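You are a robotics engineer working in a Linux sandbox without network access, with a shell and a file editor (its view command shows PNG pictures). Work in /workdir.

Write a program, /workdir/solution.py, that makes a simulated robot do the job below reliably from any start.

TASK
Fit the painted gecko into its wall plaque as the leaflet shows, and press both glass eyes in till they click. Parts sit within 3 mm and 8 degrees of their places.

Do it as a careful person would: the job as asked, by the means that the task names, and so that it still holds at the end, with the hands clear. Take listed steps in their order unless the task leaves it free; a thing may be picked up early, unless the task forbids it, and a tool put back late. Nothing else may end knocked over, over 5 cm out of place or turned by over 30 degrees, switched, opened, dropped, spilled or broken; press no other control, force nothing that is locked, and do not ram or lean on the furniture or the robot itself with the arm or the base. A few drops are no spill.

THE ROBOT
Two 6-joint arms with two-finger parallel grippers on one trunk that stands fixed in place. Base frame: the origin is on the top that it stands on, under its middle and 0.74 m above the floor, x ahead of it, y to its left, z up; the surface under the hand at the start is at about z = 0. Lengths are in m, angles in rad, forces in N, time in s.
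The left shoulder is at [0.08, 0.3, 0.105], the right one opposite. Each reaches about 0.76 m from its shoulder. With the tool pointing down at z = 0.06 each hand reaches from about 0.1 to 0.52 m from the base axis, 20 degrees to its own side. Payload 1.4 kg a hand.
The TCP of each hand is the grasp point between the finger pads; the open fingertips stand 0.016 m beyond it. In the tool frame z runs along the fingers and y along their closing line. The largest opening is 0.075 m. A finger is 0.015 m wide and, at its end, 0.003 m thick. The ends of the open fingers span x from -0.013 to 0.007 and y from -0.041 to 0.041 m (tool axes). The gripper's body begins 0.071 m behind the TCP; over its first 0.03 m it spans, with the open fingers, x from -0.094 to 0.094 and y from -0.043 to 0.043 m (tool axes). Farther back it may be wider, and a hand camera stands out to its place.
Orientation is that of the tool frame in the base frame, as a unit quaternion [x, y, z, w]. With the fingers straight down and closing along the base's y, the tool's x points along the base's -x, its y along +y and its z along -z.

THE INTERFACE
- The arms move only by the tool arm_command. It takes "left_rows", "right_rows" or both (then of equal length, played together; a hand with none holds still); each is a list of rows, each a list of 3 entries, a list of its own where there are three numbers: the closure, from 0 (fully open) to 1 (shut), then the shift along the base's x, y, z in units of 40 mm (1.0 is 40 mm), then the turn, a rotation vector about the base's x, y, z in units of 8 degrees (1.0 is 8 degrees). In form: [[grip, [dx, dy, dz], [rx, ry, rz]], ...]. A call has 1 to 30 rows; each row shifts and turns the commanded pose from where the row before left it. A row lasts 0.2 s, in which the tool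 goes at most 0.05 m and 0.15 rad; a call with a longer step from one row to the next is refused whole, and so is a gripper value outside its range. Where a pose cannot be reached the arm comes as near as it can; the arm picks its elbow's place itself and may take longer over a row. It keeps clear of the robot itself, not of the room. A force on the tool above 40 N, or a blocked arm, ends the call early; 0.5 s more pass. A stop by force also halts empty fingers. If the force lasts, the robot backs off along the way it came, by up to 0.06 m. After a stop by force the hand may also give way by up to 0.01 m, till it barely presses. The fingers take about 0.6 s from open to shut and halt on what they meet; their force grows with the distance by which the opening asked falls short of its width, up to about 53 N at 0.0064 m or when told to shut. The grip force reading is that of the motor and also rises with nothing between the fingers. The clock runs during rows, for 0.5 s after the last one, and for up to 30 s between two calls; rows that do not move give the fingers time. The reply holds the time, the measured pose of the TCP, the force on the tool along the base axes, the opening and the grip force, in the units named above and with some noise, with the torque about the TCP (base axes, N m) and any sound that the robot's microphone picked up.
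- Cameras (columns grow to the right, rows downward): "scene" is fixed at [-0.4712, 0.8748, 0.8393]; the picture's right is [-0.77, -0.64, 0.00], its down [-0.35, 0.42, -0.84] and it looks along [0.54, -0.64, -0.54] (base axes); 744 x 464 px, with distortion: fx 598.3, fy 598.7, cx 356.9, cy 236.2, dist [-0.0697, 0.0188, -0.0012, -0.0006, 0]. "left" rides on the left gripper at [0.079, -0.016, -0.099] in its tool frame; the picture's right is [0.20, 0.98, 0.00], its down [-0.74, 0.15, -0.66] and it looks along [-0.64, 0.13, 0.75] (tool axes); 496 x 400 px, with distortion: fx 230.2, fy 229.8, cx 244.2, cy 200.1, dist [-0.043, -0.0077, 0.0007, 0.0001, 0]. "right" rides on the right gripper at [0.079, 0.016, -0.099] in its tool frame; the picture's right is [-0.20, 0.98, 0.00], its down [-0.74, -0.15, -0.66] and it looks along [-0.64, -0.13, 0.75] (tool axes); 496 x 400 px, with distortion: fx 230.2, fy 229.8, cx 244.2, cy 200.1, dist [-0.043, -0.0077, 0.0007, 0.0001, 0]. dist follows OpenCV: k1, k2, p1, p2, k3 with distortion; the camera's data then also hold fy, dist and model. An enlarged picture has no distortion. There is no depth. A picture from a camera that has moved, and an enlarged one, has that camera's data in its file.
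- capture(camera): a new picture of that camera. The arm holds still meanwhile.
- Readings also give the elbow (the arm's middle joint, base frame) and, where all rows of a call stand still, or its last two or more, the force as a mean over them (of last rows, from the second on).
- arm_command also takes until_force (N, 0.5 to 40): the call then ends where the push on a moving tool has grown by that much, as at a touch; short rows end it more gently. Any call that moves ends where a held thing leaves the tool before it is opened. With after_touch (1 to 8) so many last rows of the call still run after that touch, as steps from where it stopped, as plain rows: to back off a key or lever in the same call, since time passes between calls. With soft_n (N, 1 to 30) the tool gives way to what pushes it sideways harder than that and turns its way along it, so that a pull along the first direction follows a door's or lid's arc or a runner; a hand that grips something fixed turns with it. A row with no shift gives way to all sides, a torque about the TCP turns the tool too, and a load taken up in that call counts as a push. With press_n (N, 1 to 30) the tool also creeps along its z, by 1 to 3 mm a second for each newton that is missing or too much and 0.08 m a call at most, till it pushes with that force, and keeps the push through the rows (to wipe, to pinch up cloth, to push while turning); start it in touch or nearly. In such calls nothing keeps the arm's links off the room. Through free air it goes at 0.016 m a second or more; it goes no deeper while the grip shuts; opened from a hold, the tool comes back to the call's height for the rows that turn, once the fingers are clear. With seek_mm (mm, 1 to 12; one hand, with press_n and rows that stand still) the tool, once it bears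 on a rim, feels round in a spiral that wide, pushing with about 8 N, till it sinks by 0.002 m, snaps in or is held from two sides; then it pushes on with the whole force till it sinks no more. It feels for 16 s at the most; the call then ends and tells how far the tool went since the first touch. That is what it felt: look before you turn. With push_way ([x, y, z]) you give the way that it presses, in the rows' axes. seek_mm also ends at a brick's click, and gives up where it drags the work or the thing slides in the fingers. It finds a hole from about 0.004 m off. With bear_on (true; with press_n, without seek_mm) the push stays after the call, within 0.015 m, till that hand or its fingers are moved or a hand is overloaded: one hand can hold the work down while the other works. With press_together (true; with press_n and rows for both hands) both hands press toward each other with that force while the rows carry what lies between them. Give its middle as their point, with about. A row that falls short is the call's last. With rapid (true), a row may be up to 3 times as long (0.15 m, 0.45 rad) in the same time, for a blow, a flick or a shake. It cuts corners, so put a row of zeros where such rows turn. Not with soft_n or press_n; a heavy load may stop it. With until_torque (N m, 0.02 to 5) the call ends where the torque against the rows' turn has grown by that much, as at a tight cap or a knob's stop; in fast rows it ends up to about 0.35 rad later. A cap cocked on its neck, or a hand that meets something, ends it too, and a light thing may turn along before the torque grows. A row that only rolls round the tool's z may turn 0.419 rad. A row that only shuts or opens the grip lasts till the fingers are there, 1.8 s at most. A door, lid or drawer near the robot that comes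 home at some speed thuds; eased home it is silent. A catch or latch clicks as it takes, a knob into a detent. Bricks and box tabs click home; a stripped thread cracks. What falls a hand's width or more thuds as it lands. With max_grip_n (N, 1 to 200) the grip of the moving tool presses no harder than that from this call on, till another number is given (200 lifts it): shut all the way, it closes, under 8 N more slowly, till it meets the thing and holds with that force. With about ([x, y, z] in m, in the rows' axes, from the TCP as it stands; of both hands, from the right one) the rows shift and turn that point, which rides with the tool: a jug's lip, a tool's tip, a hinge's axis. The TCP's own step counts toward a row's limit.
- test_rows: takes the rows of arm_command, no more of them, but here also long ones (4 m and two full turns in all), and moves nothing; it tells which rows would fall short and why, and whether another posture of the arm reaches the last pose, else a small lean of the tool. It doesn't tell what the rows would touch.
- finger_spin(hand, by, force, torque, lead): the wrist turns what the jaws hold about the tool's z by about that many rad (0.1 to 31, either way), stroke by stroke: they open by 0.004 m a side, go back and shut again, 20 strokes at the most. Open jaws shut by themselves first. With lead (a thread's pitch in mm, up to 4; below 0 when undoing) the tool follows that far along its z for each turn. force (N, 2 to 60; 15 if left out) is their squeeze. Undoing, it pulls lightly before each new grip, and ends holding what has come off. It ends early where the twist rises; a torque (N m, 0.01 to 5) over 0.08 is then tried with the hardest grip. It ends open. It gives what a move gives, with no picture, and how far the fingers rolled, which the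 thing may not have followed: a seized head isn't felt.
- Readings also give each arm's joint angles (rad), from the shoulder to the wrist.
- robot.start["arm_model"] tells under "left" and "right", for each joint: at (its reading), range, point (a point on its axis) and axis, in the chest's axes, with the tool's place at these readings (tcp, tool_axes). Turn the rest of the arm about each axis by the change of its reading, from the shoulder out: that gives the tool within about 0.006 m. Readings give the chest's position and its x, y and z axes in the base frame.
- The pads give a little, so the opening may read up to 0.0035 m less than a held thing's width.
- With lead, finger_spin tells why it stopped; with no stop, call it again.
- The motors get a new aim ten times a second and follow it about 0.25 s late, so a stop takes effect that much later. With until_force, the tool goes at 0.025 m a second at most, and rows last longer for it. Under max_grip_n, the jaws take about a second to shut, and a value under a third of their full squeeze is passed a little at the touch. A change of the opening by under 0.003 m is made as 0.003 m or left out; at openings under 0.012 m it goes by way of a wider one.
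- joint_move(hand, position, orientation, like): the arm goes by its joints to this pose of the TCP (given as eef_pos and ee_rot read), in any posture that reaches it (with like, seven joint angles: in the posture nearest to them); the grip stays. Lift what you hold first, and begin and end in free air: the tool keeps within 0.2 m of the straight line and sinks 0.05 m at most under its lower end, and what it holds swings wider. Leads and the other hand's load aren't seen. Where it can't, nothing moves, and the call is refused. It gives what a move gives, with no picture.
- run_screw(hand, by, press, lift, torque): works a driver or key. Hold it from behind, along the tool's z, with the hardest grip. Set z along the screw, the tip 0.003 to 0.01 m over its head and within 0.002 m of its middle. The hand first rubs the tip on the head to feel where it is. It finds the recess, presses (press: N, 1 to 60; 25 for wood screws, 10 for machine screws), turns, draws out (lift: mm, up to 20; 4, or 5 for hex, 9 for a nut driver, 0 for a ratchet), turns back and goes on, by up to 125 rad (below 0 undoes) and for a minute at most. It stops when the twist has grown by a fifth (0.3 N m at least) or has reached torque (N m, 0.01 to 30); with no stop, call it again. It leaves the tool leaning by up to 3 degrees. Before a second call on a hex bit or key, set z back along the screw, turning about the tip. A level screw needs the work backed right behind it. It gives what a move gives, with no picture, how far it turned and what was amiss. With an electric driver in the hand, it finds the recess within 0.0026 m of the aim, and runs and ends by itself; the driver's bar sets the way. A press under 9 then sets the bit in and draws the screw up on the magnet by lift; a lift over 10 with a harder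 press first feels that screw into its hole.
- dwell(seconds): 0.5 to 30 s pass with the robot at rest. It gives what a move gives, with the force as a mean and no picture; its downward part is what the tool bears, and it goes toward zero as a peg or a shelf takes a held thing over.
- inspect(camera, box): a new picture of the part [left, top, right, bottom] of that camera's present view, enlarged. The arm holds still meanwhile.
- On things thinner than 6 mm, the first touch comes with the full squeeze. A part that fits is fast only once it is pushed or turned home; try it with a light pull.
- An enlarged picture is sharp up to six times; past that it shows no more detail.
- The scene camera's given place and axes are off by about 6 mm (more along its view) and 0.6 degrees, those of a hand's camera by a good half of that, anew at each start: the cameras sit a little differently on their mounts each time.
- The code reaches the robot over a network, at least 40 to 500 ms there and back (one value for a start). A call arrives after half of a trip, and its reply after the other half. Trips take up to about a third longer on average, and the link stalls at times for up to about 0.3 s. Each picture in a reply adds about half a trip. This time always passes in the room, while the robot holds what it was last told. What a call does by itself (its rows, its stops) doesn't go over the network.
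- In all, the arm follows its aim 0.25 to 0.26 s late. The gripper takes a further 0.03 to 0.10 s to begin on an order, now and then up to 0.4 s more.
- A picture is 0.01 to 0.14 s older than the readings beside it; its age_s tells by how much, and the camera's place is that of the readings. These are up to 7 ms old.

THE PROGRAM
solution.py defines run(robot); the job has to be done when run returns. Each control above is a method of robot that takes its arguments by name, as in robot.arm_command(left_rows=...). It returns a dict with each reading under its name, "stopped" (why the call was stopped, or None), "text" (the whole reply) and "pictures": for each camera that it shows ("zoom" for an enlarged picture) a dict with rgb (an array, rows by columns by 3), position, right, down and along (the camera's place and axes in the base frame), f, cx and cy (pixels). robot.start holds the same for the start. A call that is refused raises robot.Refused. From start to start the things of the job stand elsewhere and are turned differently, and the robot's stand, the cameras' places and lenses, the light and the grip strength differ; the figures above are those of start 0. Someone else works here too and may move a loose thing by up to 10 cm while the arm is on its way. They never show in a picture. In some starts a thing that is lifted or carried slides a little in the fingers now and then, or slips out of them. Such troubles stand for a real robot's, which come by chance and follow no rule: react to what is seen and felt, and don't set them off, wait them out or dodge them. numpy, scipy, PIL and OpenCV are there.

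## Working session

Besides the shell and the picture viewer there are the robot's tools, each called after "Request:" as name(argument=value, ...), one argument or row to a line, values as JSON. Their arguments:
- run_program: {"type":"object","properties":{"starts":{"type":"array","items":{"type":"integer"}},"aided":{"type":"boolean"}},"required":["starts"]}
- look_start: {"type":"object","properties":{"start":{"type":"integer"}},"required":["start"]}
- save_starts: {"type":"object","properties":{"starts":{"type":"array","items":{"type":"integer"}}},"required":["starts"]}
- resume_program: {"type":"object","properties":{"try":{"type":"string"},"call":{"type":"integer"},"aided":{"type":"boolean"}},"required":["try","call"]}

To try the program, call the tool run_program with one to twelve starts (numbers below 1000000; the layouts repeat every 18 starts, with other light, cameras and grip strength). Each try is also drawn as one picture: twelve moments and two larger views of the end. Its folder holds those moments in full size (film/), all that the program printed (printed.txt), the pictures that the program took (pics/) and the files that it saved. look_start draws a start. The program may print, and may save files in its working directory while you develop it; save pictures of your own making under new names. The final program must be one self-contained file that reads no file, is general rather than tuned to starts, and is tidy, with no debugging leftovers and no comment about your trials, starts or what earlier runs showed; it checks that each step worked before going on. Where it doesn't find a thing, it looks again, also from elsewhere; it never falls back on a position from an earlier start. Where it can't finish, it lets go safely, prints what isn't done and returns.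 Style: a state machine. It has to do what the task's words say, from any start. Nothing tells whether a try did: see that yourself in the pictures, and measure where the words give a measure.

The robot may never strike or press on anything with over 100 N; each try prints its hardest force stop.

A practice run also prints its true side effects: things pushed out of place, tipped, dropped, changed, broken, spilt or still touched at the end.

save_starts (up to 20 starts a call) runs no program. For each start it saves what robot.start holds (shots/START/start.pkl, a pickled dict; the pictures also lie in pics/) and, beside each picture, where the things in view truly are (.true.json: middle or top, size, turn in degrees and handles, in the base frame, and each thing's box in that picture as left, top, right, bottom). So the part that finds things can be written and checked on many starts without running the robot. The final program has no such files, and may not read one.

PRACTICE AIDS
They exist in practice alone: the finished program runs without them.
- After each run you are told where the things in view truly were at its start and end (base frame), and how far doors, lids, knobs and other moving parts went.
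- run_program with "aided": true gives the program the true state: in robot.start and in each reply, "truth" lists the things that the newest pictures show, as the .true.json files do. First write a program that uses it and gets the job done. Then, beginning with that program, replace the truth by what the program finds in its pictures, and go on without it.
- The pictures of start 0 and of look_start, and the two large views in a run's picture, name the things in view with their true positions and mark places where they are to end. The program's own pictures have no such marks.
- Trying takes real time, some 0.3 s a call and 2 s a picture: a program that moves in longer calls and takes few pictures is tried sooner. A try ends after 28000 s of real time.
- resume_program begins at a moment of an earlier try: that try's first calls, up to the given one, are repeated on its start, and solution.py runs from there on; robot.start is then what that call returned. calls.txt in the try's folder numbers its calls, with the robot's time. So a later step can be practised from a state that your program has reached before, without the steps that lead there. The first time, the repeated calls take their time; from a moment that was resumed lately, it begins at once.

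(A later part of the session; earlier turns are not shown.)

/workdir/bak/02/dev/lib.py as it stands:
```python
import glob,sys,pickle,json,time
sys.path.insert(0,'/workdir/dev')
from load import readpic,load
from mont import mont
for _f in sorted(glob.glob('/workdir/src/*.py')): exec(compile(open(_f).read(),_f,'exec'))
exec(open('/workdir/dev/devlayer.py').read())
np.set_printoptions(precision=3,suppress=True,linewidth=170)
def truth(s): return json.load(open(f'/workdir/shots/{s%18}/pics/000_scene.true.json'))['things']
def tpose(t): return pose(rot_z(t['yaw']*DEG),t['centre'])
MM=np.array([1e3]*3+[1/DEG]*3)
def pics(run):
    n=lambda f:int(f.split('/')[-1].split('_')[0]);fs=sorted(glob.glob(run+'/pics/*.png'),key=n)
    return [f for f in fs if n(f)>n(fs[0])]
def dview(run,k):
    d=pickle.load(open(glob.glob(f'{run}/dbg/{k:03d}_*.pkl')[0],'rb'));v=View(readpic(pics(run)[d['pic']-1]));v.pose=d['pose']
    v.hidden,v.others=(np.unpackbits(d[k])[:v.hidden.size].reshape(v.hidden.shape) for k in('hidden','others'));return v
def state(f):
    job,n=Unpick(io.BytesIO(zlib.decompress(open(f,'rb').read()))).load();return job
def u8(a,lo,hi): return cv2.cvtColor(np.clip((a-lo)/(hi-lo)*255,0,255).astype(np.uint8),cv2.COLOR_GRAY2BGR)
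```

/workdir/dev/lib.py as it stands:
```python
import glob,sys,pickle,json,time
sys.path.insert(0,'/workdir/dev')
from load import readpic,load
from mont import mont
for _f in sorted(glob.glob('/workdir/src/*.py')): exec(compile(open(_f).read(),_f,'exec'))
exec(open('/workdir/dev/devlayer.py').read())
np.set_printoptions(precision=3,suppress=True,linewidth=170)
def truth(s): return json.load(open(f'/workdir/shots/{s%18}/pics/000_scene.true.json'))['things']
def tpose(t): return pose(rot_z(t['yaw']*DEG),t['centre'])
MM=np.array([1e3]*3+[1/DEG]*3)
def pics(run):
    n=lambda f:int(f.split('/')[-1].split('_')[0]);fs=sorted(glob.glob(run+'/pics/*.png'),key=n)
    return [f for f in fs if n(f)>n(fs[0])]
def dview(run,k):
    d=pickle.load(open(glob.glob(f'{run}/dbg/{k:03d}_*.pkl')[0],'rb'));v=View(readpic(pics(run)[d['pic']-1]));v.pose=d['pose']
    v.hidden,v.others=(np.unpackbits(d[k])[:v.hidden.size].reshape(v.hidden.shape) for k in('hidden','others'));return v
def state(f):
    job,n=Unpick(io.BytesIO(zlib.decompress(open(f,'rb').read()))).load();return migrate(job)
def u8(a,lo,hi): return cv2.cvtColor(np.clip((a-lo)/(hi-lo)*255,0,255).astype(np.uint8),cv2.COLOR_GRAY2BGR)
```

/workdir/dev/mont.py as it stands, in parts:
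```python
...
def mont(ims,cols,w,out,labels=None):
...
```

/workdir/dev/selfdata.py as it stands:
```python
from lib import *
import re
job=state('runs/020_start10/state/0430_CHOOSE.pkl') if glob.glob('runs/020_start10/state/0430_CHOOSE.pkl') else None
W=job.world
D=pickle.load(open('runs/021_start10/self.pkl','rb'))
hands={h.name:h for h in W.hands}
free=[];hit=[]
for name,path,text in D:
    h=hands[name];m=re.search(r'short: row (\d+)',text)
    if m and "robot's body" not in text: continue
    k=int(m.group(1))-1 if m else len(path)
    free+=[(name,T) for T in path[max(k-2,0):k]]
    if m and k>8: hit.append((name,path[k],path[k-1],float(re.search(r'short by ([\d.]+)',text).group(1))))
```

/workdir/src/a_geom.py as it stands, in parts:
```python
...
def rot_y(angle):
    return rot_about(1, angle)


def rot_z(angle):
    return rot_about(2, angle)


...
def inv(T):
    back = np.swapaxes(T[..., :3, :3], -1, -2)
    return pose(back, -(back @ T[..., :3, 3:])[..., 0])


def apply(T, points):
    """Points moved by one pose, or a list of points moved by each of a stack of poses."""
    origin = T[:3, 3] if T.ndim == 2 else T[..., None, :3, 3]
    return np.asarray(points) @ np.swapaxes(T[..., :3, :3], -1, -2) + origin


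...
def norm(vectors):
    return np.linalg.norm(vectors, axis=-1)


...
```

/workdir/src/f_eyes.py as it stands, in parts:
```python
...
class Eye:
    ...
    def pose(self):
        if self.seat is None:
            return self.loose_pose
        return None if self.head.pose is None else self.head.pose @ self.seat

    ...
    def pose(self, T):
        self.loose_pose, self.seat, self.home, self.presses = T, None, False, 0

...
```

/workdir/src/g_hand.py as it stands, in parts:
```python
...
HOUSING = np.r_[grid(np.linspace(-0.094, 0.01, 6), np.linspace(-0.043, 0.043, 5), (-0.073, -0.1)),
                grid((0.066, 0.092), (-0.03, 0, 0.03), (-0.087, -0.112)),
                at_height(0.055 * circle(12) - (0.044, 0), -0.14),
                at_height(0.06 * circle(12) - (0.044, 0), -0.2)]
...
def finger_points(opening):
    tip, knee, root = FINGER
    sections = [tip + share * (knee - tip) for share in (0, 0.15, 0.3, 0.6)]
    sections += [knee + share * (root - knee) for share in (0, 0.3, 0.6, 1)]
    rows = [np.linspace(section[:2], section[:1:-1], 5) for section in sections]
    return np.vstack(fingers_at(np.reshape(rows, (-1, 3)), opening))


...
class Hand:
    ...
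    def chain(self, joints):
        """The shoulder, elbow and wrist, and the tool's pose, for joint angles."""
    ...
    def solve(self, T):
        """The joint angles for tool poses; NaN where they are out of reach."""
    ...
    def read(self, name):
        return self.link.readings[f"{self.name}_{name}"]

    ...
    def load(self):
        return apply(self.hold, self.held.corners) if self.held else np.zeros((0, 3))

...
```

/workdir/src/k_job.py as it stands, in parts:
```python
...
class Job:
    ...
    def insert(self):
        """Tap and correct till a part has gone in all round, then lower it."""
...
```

```bash
cd /workdir; cat > dev/q.py <<'E'
from selfdata import *
print([t for n,p,t in D if "robot's body" in t][3])
print(len(hit),len(free))
x=pickle.load(open('dev/selffit.pkl','rb'));print(x[:17]);print(x[17:].reshape(-1,4)*1e3)
Mi=np.diag([1,-1,1,1.]);L=hands['left']
mir=lambda n,T: T if n=='left' else Mi@T@Mi
B=np.array([mir(n,P) for n,T,P,s in hit]);F=np.array([mir(n,T) for n,T in free])[::2]
def frames(T):
    q=L.solve(T);return T,inv(pose(rot_z(q[:,0])@rot_y(q[:,1]),L.chain(q)[0][0]))@T
def box(p,c,h):
    q=abs(p-c)-h;return norm(np.maximum(q,0))+np.minimum(q.max(-1),0)
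P=np.r_[HOUSING,finger_points(.075)[::3]]
def dist(b,T,full=False):
    T,U=T;p=apply(T,P);p[...,1]=abs(p[...,1]);u=apply(U,P)
    d=np.stack([box(p,np.array([b[0]-.1,.3,b[2]-.2]),np.array([.1,b[1],.2])),box(p,np.array([b[3]-.1,0,b[4]-.2]),np.array([.1,.3,.2])),norm(p[...,:2])-b[5],
      norm(u-np.stack([0*u[...,0]+b[6],0*u[...,0],np.clip(u[...,2],b[7],.264)],-1))-b[8]],-1)
    return d if full else d.min((1,2))
Bf=frames(B);Ff=frames(F)
def res(x,x0): return np.r_[dist(x,Bf)-.002,np.minimum(dist(x,Ff),0),(x-x0)*.05]
x0=np.array([.1,.1,.08,.08,.02,.04,0,0,.05])
r=least_squares(res,x0,args=(x0,),loss='soft_l1',f_scale=.002,x_scale=.01,max_nfev=40);print(r.x)
e=dist(r.x,Bf)-.002;print(np.percentile(e,[1,5,25,50,75,95,99])*1e3,np.percentile(dist(r.x,Ff),[0,1,5])*1e3)
d=dist(r.x,Bf,True);k=d.min(1).argmin(1);pi=d.min(2).argmin(1)
for j in range(4):
    if (k==j).any(): print(j,(k==j).sum(),np.percentile(e[k==j],[5,25,50,75,95])*1e3,[(tuple((P[i]*1e3).round()),c,round(np.median(e[(k==j)&(pi==i)])*1e3)) for i,c in Counter(pi[k==j]).most_common(6)])
E
python3 dev/q.py 2>&1 | sed 's/np.float64//g'
```

```text
left hand would fall short: row 24, 25, 26, 27, 28, 29, 30 (row 24: the arm would meet the robot's body; short by 0.004 m and 0.0 rad; no clear posture reaches the last pose from here; it does with the tool turned by [-0.332, 0.401, 0.0] rad about the base axes)
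818 2970
[ 0.08   0.088  0.063  0.068 -0.002  0.3    0.007  0.002  0.6    0.021  0.006  0.02  -0.007  0.032  0.111  0.011  0.125]
[[  -2.172   45.736  -16.025   27.114]
 [ -10.05   -39.974   -8.974   10.797]
 [ -74.293   26.435  -85.832   28.599]
 [ -33.187  -18.871  -70.278   65.013]
 [ -61.924   37.096  -77.882   43.428]
 [ -24.206  -35.545  -55.804   27.098]
 [  70.233  -16.316 -125.294   34.434]
 [ -96.646  -47.019 -179.298   15.943]
 [ -51.797   -0.478 -119.101   56.183]
 [  -3.777  -39.518  -17.504   31.96 ]
 [  -8.476   50.014  -75.742   30.899]
 [  -2.538  -90.353  -34.413   -3.669]]
[ 0.094  0.108  0.053  0.065  0.004  0.016  0.069 -0.072  0.004]
[-18.828 -10.662  -2.485   1.207   6.11   17.583  25.416] [-25.81  -12.108  -4.164]
0 260 [-13.949  -2.951   0.77    5.003  11.235] [(((7.0), (-57.0), (-39.0)), 32, 2), (((7.0), (-40.0), (16.0)), 24, -2), (((7.0), (51.0), (-25.0)), 20, 1), (((92.0), (30.0), (-87.0)), 16, -13), (((7.0), (38.0), (16.0)), 16, -1), (((92.0), (-30.0), (-87.0)), 14, 0)]
1 126 [-7.878 -4.099  5.576  9.415 21.08 ] [(((7.0), (-40.0), (16.0)), 41, 0), (((-3.0), (-40.0), (15.0)), 22, 9), (((-9.0), (-40.0), (11.0)), 13, 6), (((92.0), (-30.0), (-87.0)), 12, 6), (((-7.0), (40.0), (15.0)), 7, -6), (((-94.0), (-43.0), (-73.0)), 7, 19)]
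2 131 [-12.362  -4.371   5.396  13.764  24.395] [(((92.0), (-30.0), (-112.0)), 27, 10), (((-74.0), (-52.0), (-200.0)), 11, -2), (((-94.0), (-43.0), (-73.0)), 7, 12), (((-74.0), (52.0), (-200.0)), 7, -3), (((-44.0), (-60.0), (-200.0)), 7, 14), (((-104.0), (0.0), (-200.0)), 7, -5)]
3 301 [-4.354 -1.666  0.666  2.952  8.119] [(((66.0), (-30.0), (-87.0)), 16, 3), (((66.0), (-30.0), (-112.0)), 11, 3), (((66.0), (0.0), (-87.0)), 11, 5), (((10.0), (43.0), (-73.0)), 10, 0), (((10.0), (43.0), (-100.0)), 9, -1), (((10.0), (22.0), (-73.0)), 8, 1)]
```

```bash
cd /workdir; cat > dev/t_self.py <<'E'
from selfdata import *
Mi=np.diag([1,-1,1,1.]);L=hands['left']
mir=lambda n,T: T if n=='left' else Mi@T@Mi
B=np.array([mir(n,P) for n,T,P,s in hit]);F=np.array([mir(n,T) for n,T in free])[::2]
def frames(T):
    q=L.solve(T);return T,inv(pose(rot_z(q[:,0])@rot_y(q[:,1]),L.chain(q)[0][0]))@T
def box(p,c,h):
    q=abs(p-c)-h;return norm(np.maximum(q,0))+np.minimum(q.max(-1),0)
P=np.r_[HOUSING,finger_points(.075)[::3]]
def dist(b,T,full=False):
    T,U=T;p=apply(T,P);p[...,1]=abs(p[...,1]);u=apply(U,P);A=np.array
    d=np.stack([box(p,A([0,.3,0]),b[:3]),box(p,0,A([b[3],.3,b[4]])),box(p,0,A([b[5],b[6],1])),box(p,A([.06,.3,0]),A([b[7],b[7],b[8]])),box(u,A([0,0,b[9]]),b[10:13])],-1)-b[13]
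    return d if full else d.min((1,2))
Bf=frames(B);Ff=frames(F)
def res(x,x0): return np.r_[dist(x,Bf)-.002,np.minimum(dist(x,Ff),0),(x-x0)*.05]
for R in (.015,.03):
  x0=np.array([.094-R,.108-R,.053-R,.065-R,.004-R/2,.02-R/2,.02-R/2,.04-R,.12,.12,.07-R,.035-R,.15,R])
  r=least_squares(res,x0,args=(x0,),loss='soft_l1',f_scale=.002,x_scale=.01,max_nfev=40);print(r.cost,r.x)
  e=dist(r.x,Bf)-.002;print(np.percentile(e,[1,5,25,50,75,95,99])*1e3,np.percentile(dist(r.x,Ff),[0,1,5])*1e3)
  d=dist(r.x,Bf,True);k=d.min(1).argmin(1);pi=d.min(2).argmin(1)
  for j in range(5):
    if (k==j).any(): print(j,(k==j).sum(),np.percentile(e[k==j],[5,25,50,75,95])*1e3)
E
python3 dev/t_self.py 2>&1; grep -n "GRIPS" -A12 src/b_shapes.py | head -30; grep -n "wide\|loose\b" src/*.py | grep -v '"""'
```

```text
0.0017830132460117006 [ 0.11   0.107  0.068  0.219  0.025  0.091  0.026  0.025  0.12   0.087  0.157  0.025  0.183 -0.026]
[-1.712 -1.212 -0.756 -0.334  0.681  8.105 18.129] [-11.997   0.384   0.95 ]
0 25 [-8.594 -5.087  1.369 18.112 25.399]
1 214 [-0.79  -0.632 -0.382  0.277 12.102]
2 131 [-1.576 -1.22  -0.558  1.288  5.898]
4 448 [-1.055 -0.783 -0.291  0.674  3.249]
0.0017849579103689282 [ 0.102  0.097  0.057  0.209  0.015  0.081  0.016  0.01   0.12   0.092  0.148  0.015  0.178 -0.016]
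[-1.752 -1.252 -0.755 -0.337  0.674  7.978 17.23 ] [-14.165   0.354   0.952]
0 24 [-10.838  -4.995   0.767  16.426  25.266]
1 213 [-0.79  -0.632 -0.378  0.284 12.106]
2 132 [-1.615 -1.254 -0.59   1.332  6.303]
4 449 [-1.052 -0.781 -0.296  0.667  3.136]
121:GRIPS = {
122-    "body": "2,-0.4,90,43.7 -19,-0.5,90,41.2 21.8,3.1,102,40.6",
123-    "head": "3.2,0.8,80,39.3 -4.1,0.6,172,49.3",
124-    "thick tail": "0.1,5.1,78,20.4 22.9,-5.3,56,18 -20.9,7.7,96,23",
125-    "curled tail": "-12.5,-19,80,12.5 14.7,-2.9,172,15 9.6,16.7,35,15.5 5.2,-16.4,125,15.5",
126-    "left front leg": "1.6,-2,106,13.4 20.5,13.5,155,14",
127-    "right front leg": "5.1,2.9,50,13.3 13,-20,168,15",
128-    "left hind leg": "-3.6,-5.2,64,14 -17.5,18,172,15.5",
129-    "right hind leg": "-2.5,4.3,120,13.9 -13,-20.5,18,15.7",
130-}
131-HALF = 0.008  # half the thickness of the plaque and of a part
132-BOARD = 0.010  # the height of the boards, and of the recess's floor
src/h_room.py:38:        self.loose = cv2.dilate(self.exact, np.ones((23, 23), np.uint8))  # all but the robot's own body
src/h_room.py:41:        self.wide = cv2.dilate(self.exact, np.ones((23, 23), np.uint8))
src/h_room.py:65:            for heights in (self.loose, self.wide):
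src/h_room.py:97:        clear = self.headroom(self.wide, shifted(tools, margins), points).min(0) > room
src/i_plan.py:101:        room = self.terrain.headroom(self.terrain.loose, tools[within], HOUSING)
src/i_plan.py:104:        cramped = cramped[..., 2] < self.terrain.wide[self.terrain.cells(cramped)] + 0.003
src/j_world.py:25:        self.overviews = []  # the wide pictures from before anything was moved
src/j_world.py:168:        wide = self.without_leaflet(copy.copy(overview))
src/j_world.py:169:        for patch in green_patches(wide):
src/j_world.py:183:        for point in [point for point in amber_spots(wide) if self.within_reach(point)][:5]:
```

```bash
cd /workdir; python3 - <<'E'
s=open('dev/t_self.py').read()
s=s.replace("-b[13]","-R").replace(".15,R])",".15])").replace("for R in (.015,.03):","for R in (.02,.03):").replace("max_nfev=40)","max_nfev=40,bounds=(np.r_[0,0,0,0,-.05,0,0,0,0,-1,0,0,0],1))").replace(".004-R/2,.02-R/2,.02-R/2,.04-R",".004-R,.001,.001,.04-R")
open('dev/t_self.py','w').write(s)
E
python3 dev/t_self.py 2>&1
```

```text
0.009579702429506365 [ 0.075  0.091  0.042  0.269 -0.021  0.     0.     0.007  0.106  0.126  0.026  0.     0.147]
[-21.945 -15.255  -2.005  -0.338   4.653  12.86   16.461] [-29.627 -17.108  -8.199]
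0 249 [-18.907  -3.34    1.135   4.639  10.781]
1 260 [-1.063 -0.903 -0.544  0.55  12.842]
2 108 [-17.227  -9.779  -3.261   4.568  15.262]
4 201 [-15.187  -4.364   0.48    6.505  13.964]
0.013314211711246124 [ 0.068  0.084  0.036  0.26  -0.031  0.     0.     0.007  0.101  0.127  0.013  0.     0.145]
[-29.114 -21.69   -4.715  -0.39    3.943  12.101  16.818] [-32.038 -24.184 -15.411]
0 251 [-21.3    -4.365   1.449   5.229   9.965]
1 224 [-0.838 -0.689 -0.4    0.257 12.957]
2 147 [-26.586 -18.061  -8.319  -1.566   8.359]
4 196 [-21.662  -6.481   0.811   6.214  13.7  ]
```

```bash
cd /workdir; cat > dev/t_self.py <<'E'
from selfdata import *
Mi=np.diag([1,-1,1,1.]);L=hands['left']
mir=lambda n,T: T if n=='left' else Mi@T@Mi
B=np.array([mir(n,P) for n,T,P,s in hit]);F=np.array([mir(n,T) for n,T in free])[::2]
def frames(T):
    q=L.solve(T);return T,inv(pose(rot_z(q[:,0])@rot_y(q[:,1]),L.chain(q)[0][0]))@T
def box(p,c,h):
    q=abs(p-c)-h;return norm(np.maximum(q,0))+np.minimum(q.max(-1),0)
A=np.array
def dist(b,T,full=False):
    T,U=T;S=np.r_[b[12:].reshape(-1,4),[b[8:12],b[8:12]*(1,-1,1,1)]];p=apply(T,S[:,:3]);p[...,1]=abs(p[...,1]);u=apply(U,S[:,:3])
    d=np.stack([box(p,A([0,.3,0]),b[:3]),box(p,0,A([b[3],.3,0])),box(p,0,A([b[4],b[4],1])),box(u,A([0,0,.13]),b[5:8])],-1)-S[:,3,None]
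    return d if full else d.min((1,2))
Bf=frames(B);Ff=frames(F)
def res(x,x0): return np.r_[dist(x,Bf)-.002,np.minimum(dist(x,Ff),0),(x-x0)*.1]
x0=np.r_[.08,.088,.063,.068,.01,.04,.02,.14,A([-3,43,-17,30, -33,-15,-72,62,-55,30,-78,48,-52,0,-119,56,70,-16,-125,34])*1e-3]
r=least_squares(res,x0,args=(x0,),loss='soft_l1',f_scale=.002,x_scale=.01,max_nfev=60);print(r.cost,r.x[:8],r.x[8:].reshape(-1,4)*1e3)
e=dist(r.x,Bf)-.002;print(np.percentile(e,[1,5,25,50,75,95,99])*1e3,np.percentile(dist(r.x,Ff),[0,1,5])*1e3)
d=dist(r.x,Bf,True);k=d.min(1).argmin(1);pi=d.min(2).argmin(1)
for j in range(4):
    if (k==j).any(): print(j,(k==j).sum(),np.percentile(e[k==j],[5,25,50,75,95])*1e3,Counter(pi[k==j].tolist()))
E
python3 dev/t_self.py 2>&1
```

```text
0.007177156220568153 [0.077 0.084 0.063 0.063 0.001 0.036 0.005 0.125] [[  -4.025   42.144  -21.621   34.514]
 [ -27.666  -24.818  -72.433   63.557]
 [ -36.63    21.996  -81.381   67.206]
 [ -78.509  -41.386  -98.455   45.496]
 [  66.119  -16.632 -129.559   42.116]]
[-16.665  -9.53   -2.785   0.727   4.881  13.649  21.692] [-23.272  -9.702  -1.953]
0 340 [-8.054 -2.665  0.488  3.926 10.339] Counter({4: 89, 5: 84, 0: 79, 1: 48, 3: 35, 2: 5})
1 110 [-6.919 -3.187  0.459  9.216 17.521] Counter({5: 75, 4: 11, 0: 8, 1: 7, 2: 5, 3: 4})
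2 141 [-12.783  -4.469   4.279  10.793  18.767] Counter({3: 53, 2: 52, 0: 22, 1: 12, 5: 2})
3 227 [-7.853 -2.365  0.496  3.151  7.582] Counter({3: 92, 1: 64, 0: 49, 2: 18, 4: 3, 5: 1})
```

```bash
cd /workdir; mkdir -p bak/04; cp src/*.py bak/04; grep -n "eye\|==" runs/020_start9/log.txt | head -30
```

```text
1:0 t0 == PREPARE 
3:7 t9 == CALIBRATE 
41:46 t69 == SURVEY 
48:53 t74   saw 017 eye [1.00 1.00] z 0.0180 miss -0.4 [0.4132 0.2166 0.0184] yaw 4.2 tilt 0.7 [59 13 0]
49:54 t74   MISS 018  NONE no eye [0.558 0.274 0.015]
50:55 t74   MISS 019  NONE no eye [0.36  0.346 0.015]
51:56 t74   MISS 020  NONE no eye [0.633 0.334 0.015]
52:57 t74   MISS 021  NONE no eye [0.519 0.241 0.015]
57:63 t86   MISS 024  NONE no eye [ 0.222 -0.056  0.015]
58:64 t86   MISS 025  NONE no eye [ 0.222 -0.002  0.015]
59:65 t86   MISS 026  NONE no eye [0.222 0.031 0.015]
60:66 t86   MISS 027  NONE no eye [0.543 0.157 0.015]
61:67 t86   MISS 028  NONE no eye [0.228 0.07  0.015]
73:82 t109   MISS 034  NONE no eye [ 0.729 -0.395  0.015]
74:83 t109   MISS 035  NONE no eye [ 0.684 -0.416  0.015]
75:84 t109   MISS 036  NONE no eye [ 0.684 -0.338  0.015]
76:85 t109   saw 037 eye [0.76 0.00] z 0.0388 miss -110.4 [0.3713 -0.2922 0.1438] yaw -136.6 tilt 105.5 [62 0 0]
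86:85 t109   known eye [0.4136 0.2170 0.0180] 0
87:85 t109   known eye [0.6481 -0.3537 0.0388] 88
88:85 t109 == CHOOSE 
89:85 t109 == APPROACH body
91:85 t109 == SEARCH body
95:91 t127 == CHOOSE body
96:91 t127 == APPROACH body
98:91 t127 == SEARCH body
101:95 t130 == CHOOSE body
102:95 t130 == APPROACH body
104:95 t130 == SEARCH body
107:99 t134 == CHOOSE body
108:99 t134 == APPROACH body
```

```bash
cd /workdir; python3 - <<'E'
import sys;sys.path.insert(0,'dev')
from lib import *
r='runs/020_start9';P=pics(r)
k=[pickle.load(open(glob.glob(f'{r}/dbg/{i:03d}_*.pkl')[0],'rb'))['pic'] for i in (15,22,34,37)];print(k)
ims=[cv2.imread(P[i-2]) for i in k[:2]]+[cv2.imread(glob.glob(f'{r}/dbg/{i:03d}_*.jpg')[0]) for i in (18,24,27,34,35,37)]
mont(ims,4,420,'v/a.png')
E
cat src/e_table.py | sed -n 60,148p
```

```text
[20, 28, 43, 46]
    """A map that is 1 on paper and boards, -1 on wood and 0 where no view reaches."""
    total = weight = 0
    for view in views:
        red, blue = view.rgb[..., 0], view.rgb[..., 2]
        pale, reached = from_above(view, np.clip((blue / (red + 20) - 0.66) / 0.06, -1, 1), z)
        if leaflet is not None:
            reached &= from_above(view, leaflet_mask(view, leaflet, 0), z)[0] == 0
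        trust = reached / view.camera.accuracy
        total, weight = total + pale * trust, weight + trust
    return total / np.maximum(weight, 1)


def find_leaflet(views):
    """The middle of the leaflet's front foot, with x pointing behind it, or None."""
    layers = [(rectangle(0.04, LEAFLET_WIDTH + 0.06) + (0.002, 0), -1),
              (rectangle(0.022, LEAFLET_WIDTH) + (0.011, 0), 1.4)]
    pale = paleness(views, 0)
    pale[:, :int(0.3 / CELL)] = 0
    score, foot = find_pattern(pale, layers, np.arange(-30, 31) * DEG, 0)
    return foot if score > 0.3 else None


def find_boards(views, leaflet):
    pale, boards = paleness(views, BOARD, leaflet), []
    pale[:int(0.22 / CELL)] = pale[-int(0.22 / CELL):] = 0
    layers = [(BOARD_OUTLINE * 1.12, -1), (BOARD_OUTLINE, 1), (BOARD_OUTLINE * 0.88, 0.15)]
    for _ in range(2):
        score, board = find_pattern(pale, layers, np.arange(-90, 90, 2) * DEG, 0)
        if score > 0.3:
            boards.append(board)
            corners = (apply(board, at_height(BOARD_OUTLINE, 0))[:, :2] - CORNER) / CELL
            cv2.fillPoly(pale, [corners.astype(np.int32)], -1)
    return boards


class Plaque:
    """Measured by the rim of its recess and by the parts that lie in it."""

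    def __init__(self, parts):
        self.pose, self.parts = None, parts
        self.rim, self.outward = along_outline(RECESS, 0.0015)

    def seated(self):
        return [part for part in self.parts if part.seat is not None]

    def darkness(self, view):
        return np.where(view.green > GREEN, 0.5, 1.0).astype(np.float32) * view.red

    def edges(self, view, M):
        hidden = view.hidden | view.others
        for part in self.seated():
            part.hide(view, hidden, M @ part.seat)
        near = ((inv(M)[:2, 3] - self.rim) * self.outward).sum(1) > 0
        groups = [upright_edges(self.rim[side], self.outward[side], HALF, view.red, 20, sigma, hidden)
                  for side, sigma in ((near, 0.3), (~near, 0.7))]
        return groups + [group for part in self.seated() for group in part.landmarks(view, M, hidden)]

    def track(self, view, M):
        """The fit from a guess that a picture from nearly the same place has given, or None."""
        spread = (0.0007, 0.0007, 0.0005, 0.003, 0.003, 0.003)
        fit = fit_edges(view, lambda M: self.edges(view, M), M, (0.002, 0.0015, 0.001, 0.0008), M, spread)
        return fit if fit.count > 20 and fit.share > 0.8 else None

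    def follow(self, view, M, reach=0.005, spread=(0.005, 0.005, 0.002, 0.004, 0.004, 0.03)):
        """The fit from a guess that may be off by as much as reach, or None."""
        dark = self.darkness(view)
        shown = view.pixels(apply(M, at_height(self.rim, HALF)))
        shown = shown[view.open_at(shown)]
        if len(shown) < 30:
            return None
        image = np.clip((blur(dark, 1.5) - view.sample(blur(dark, 12), shown).mean()) / 40, -1, 1)
        band = 0.002 + reach / 12
        probes = np.r_[(self.rim + band * self.outward)[::3], (self.rim - band * self.outward)[::3]]
        weights = np.repeat([1.0, -1.0], len(probes) // 2)
        poses = slid_poses(M, reach, reach / 8, np.linspace(-4, 4, 7) * reach)
        best = poses[score_poses(view, image, poses, at_height(probes, HALF), weights).argmax()]
        reaches = np.geomspace(0.001 + reach / 4, 0.0008, 6)
        fits = [fit_edges(view, lambda M: self.edges(view, M), start, reaches, M, spread) for start in (best, M)]
        return max((fit for fit in fits if fit.count > 60 and fit.share > 0.6),
                   key=lambda fit: fit.share, default=None)

    def recognise(self, view):
        """Find the plaque anywhere in the picture."""
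        dark, reached = from_above(view, self.darkness(view), 2 * HALF)
        around = blur(dark * reached, 10) / (blur(reached.astype(np.float32), 10) + 1e-6)
        image = np.clip((dark / (around + 1) - 1) / 0.2, -1, 1) * reached
        layers = [(PLAQUE_OUTLINE * 0.92, 0.3), (RECESS, -1)]
        _, guess = find_pattern(image, layers, np.arange(0, 360, 4) * DEG, HALF)
        return self.follow(view, inv(view.pose) @ guess, 0.02, (0.03,) * 3 + (0.06,) * 3)
```

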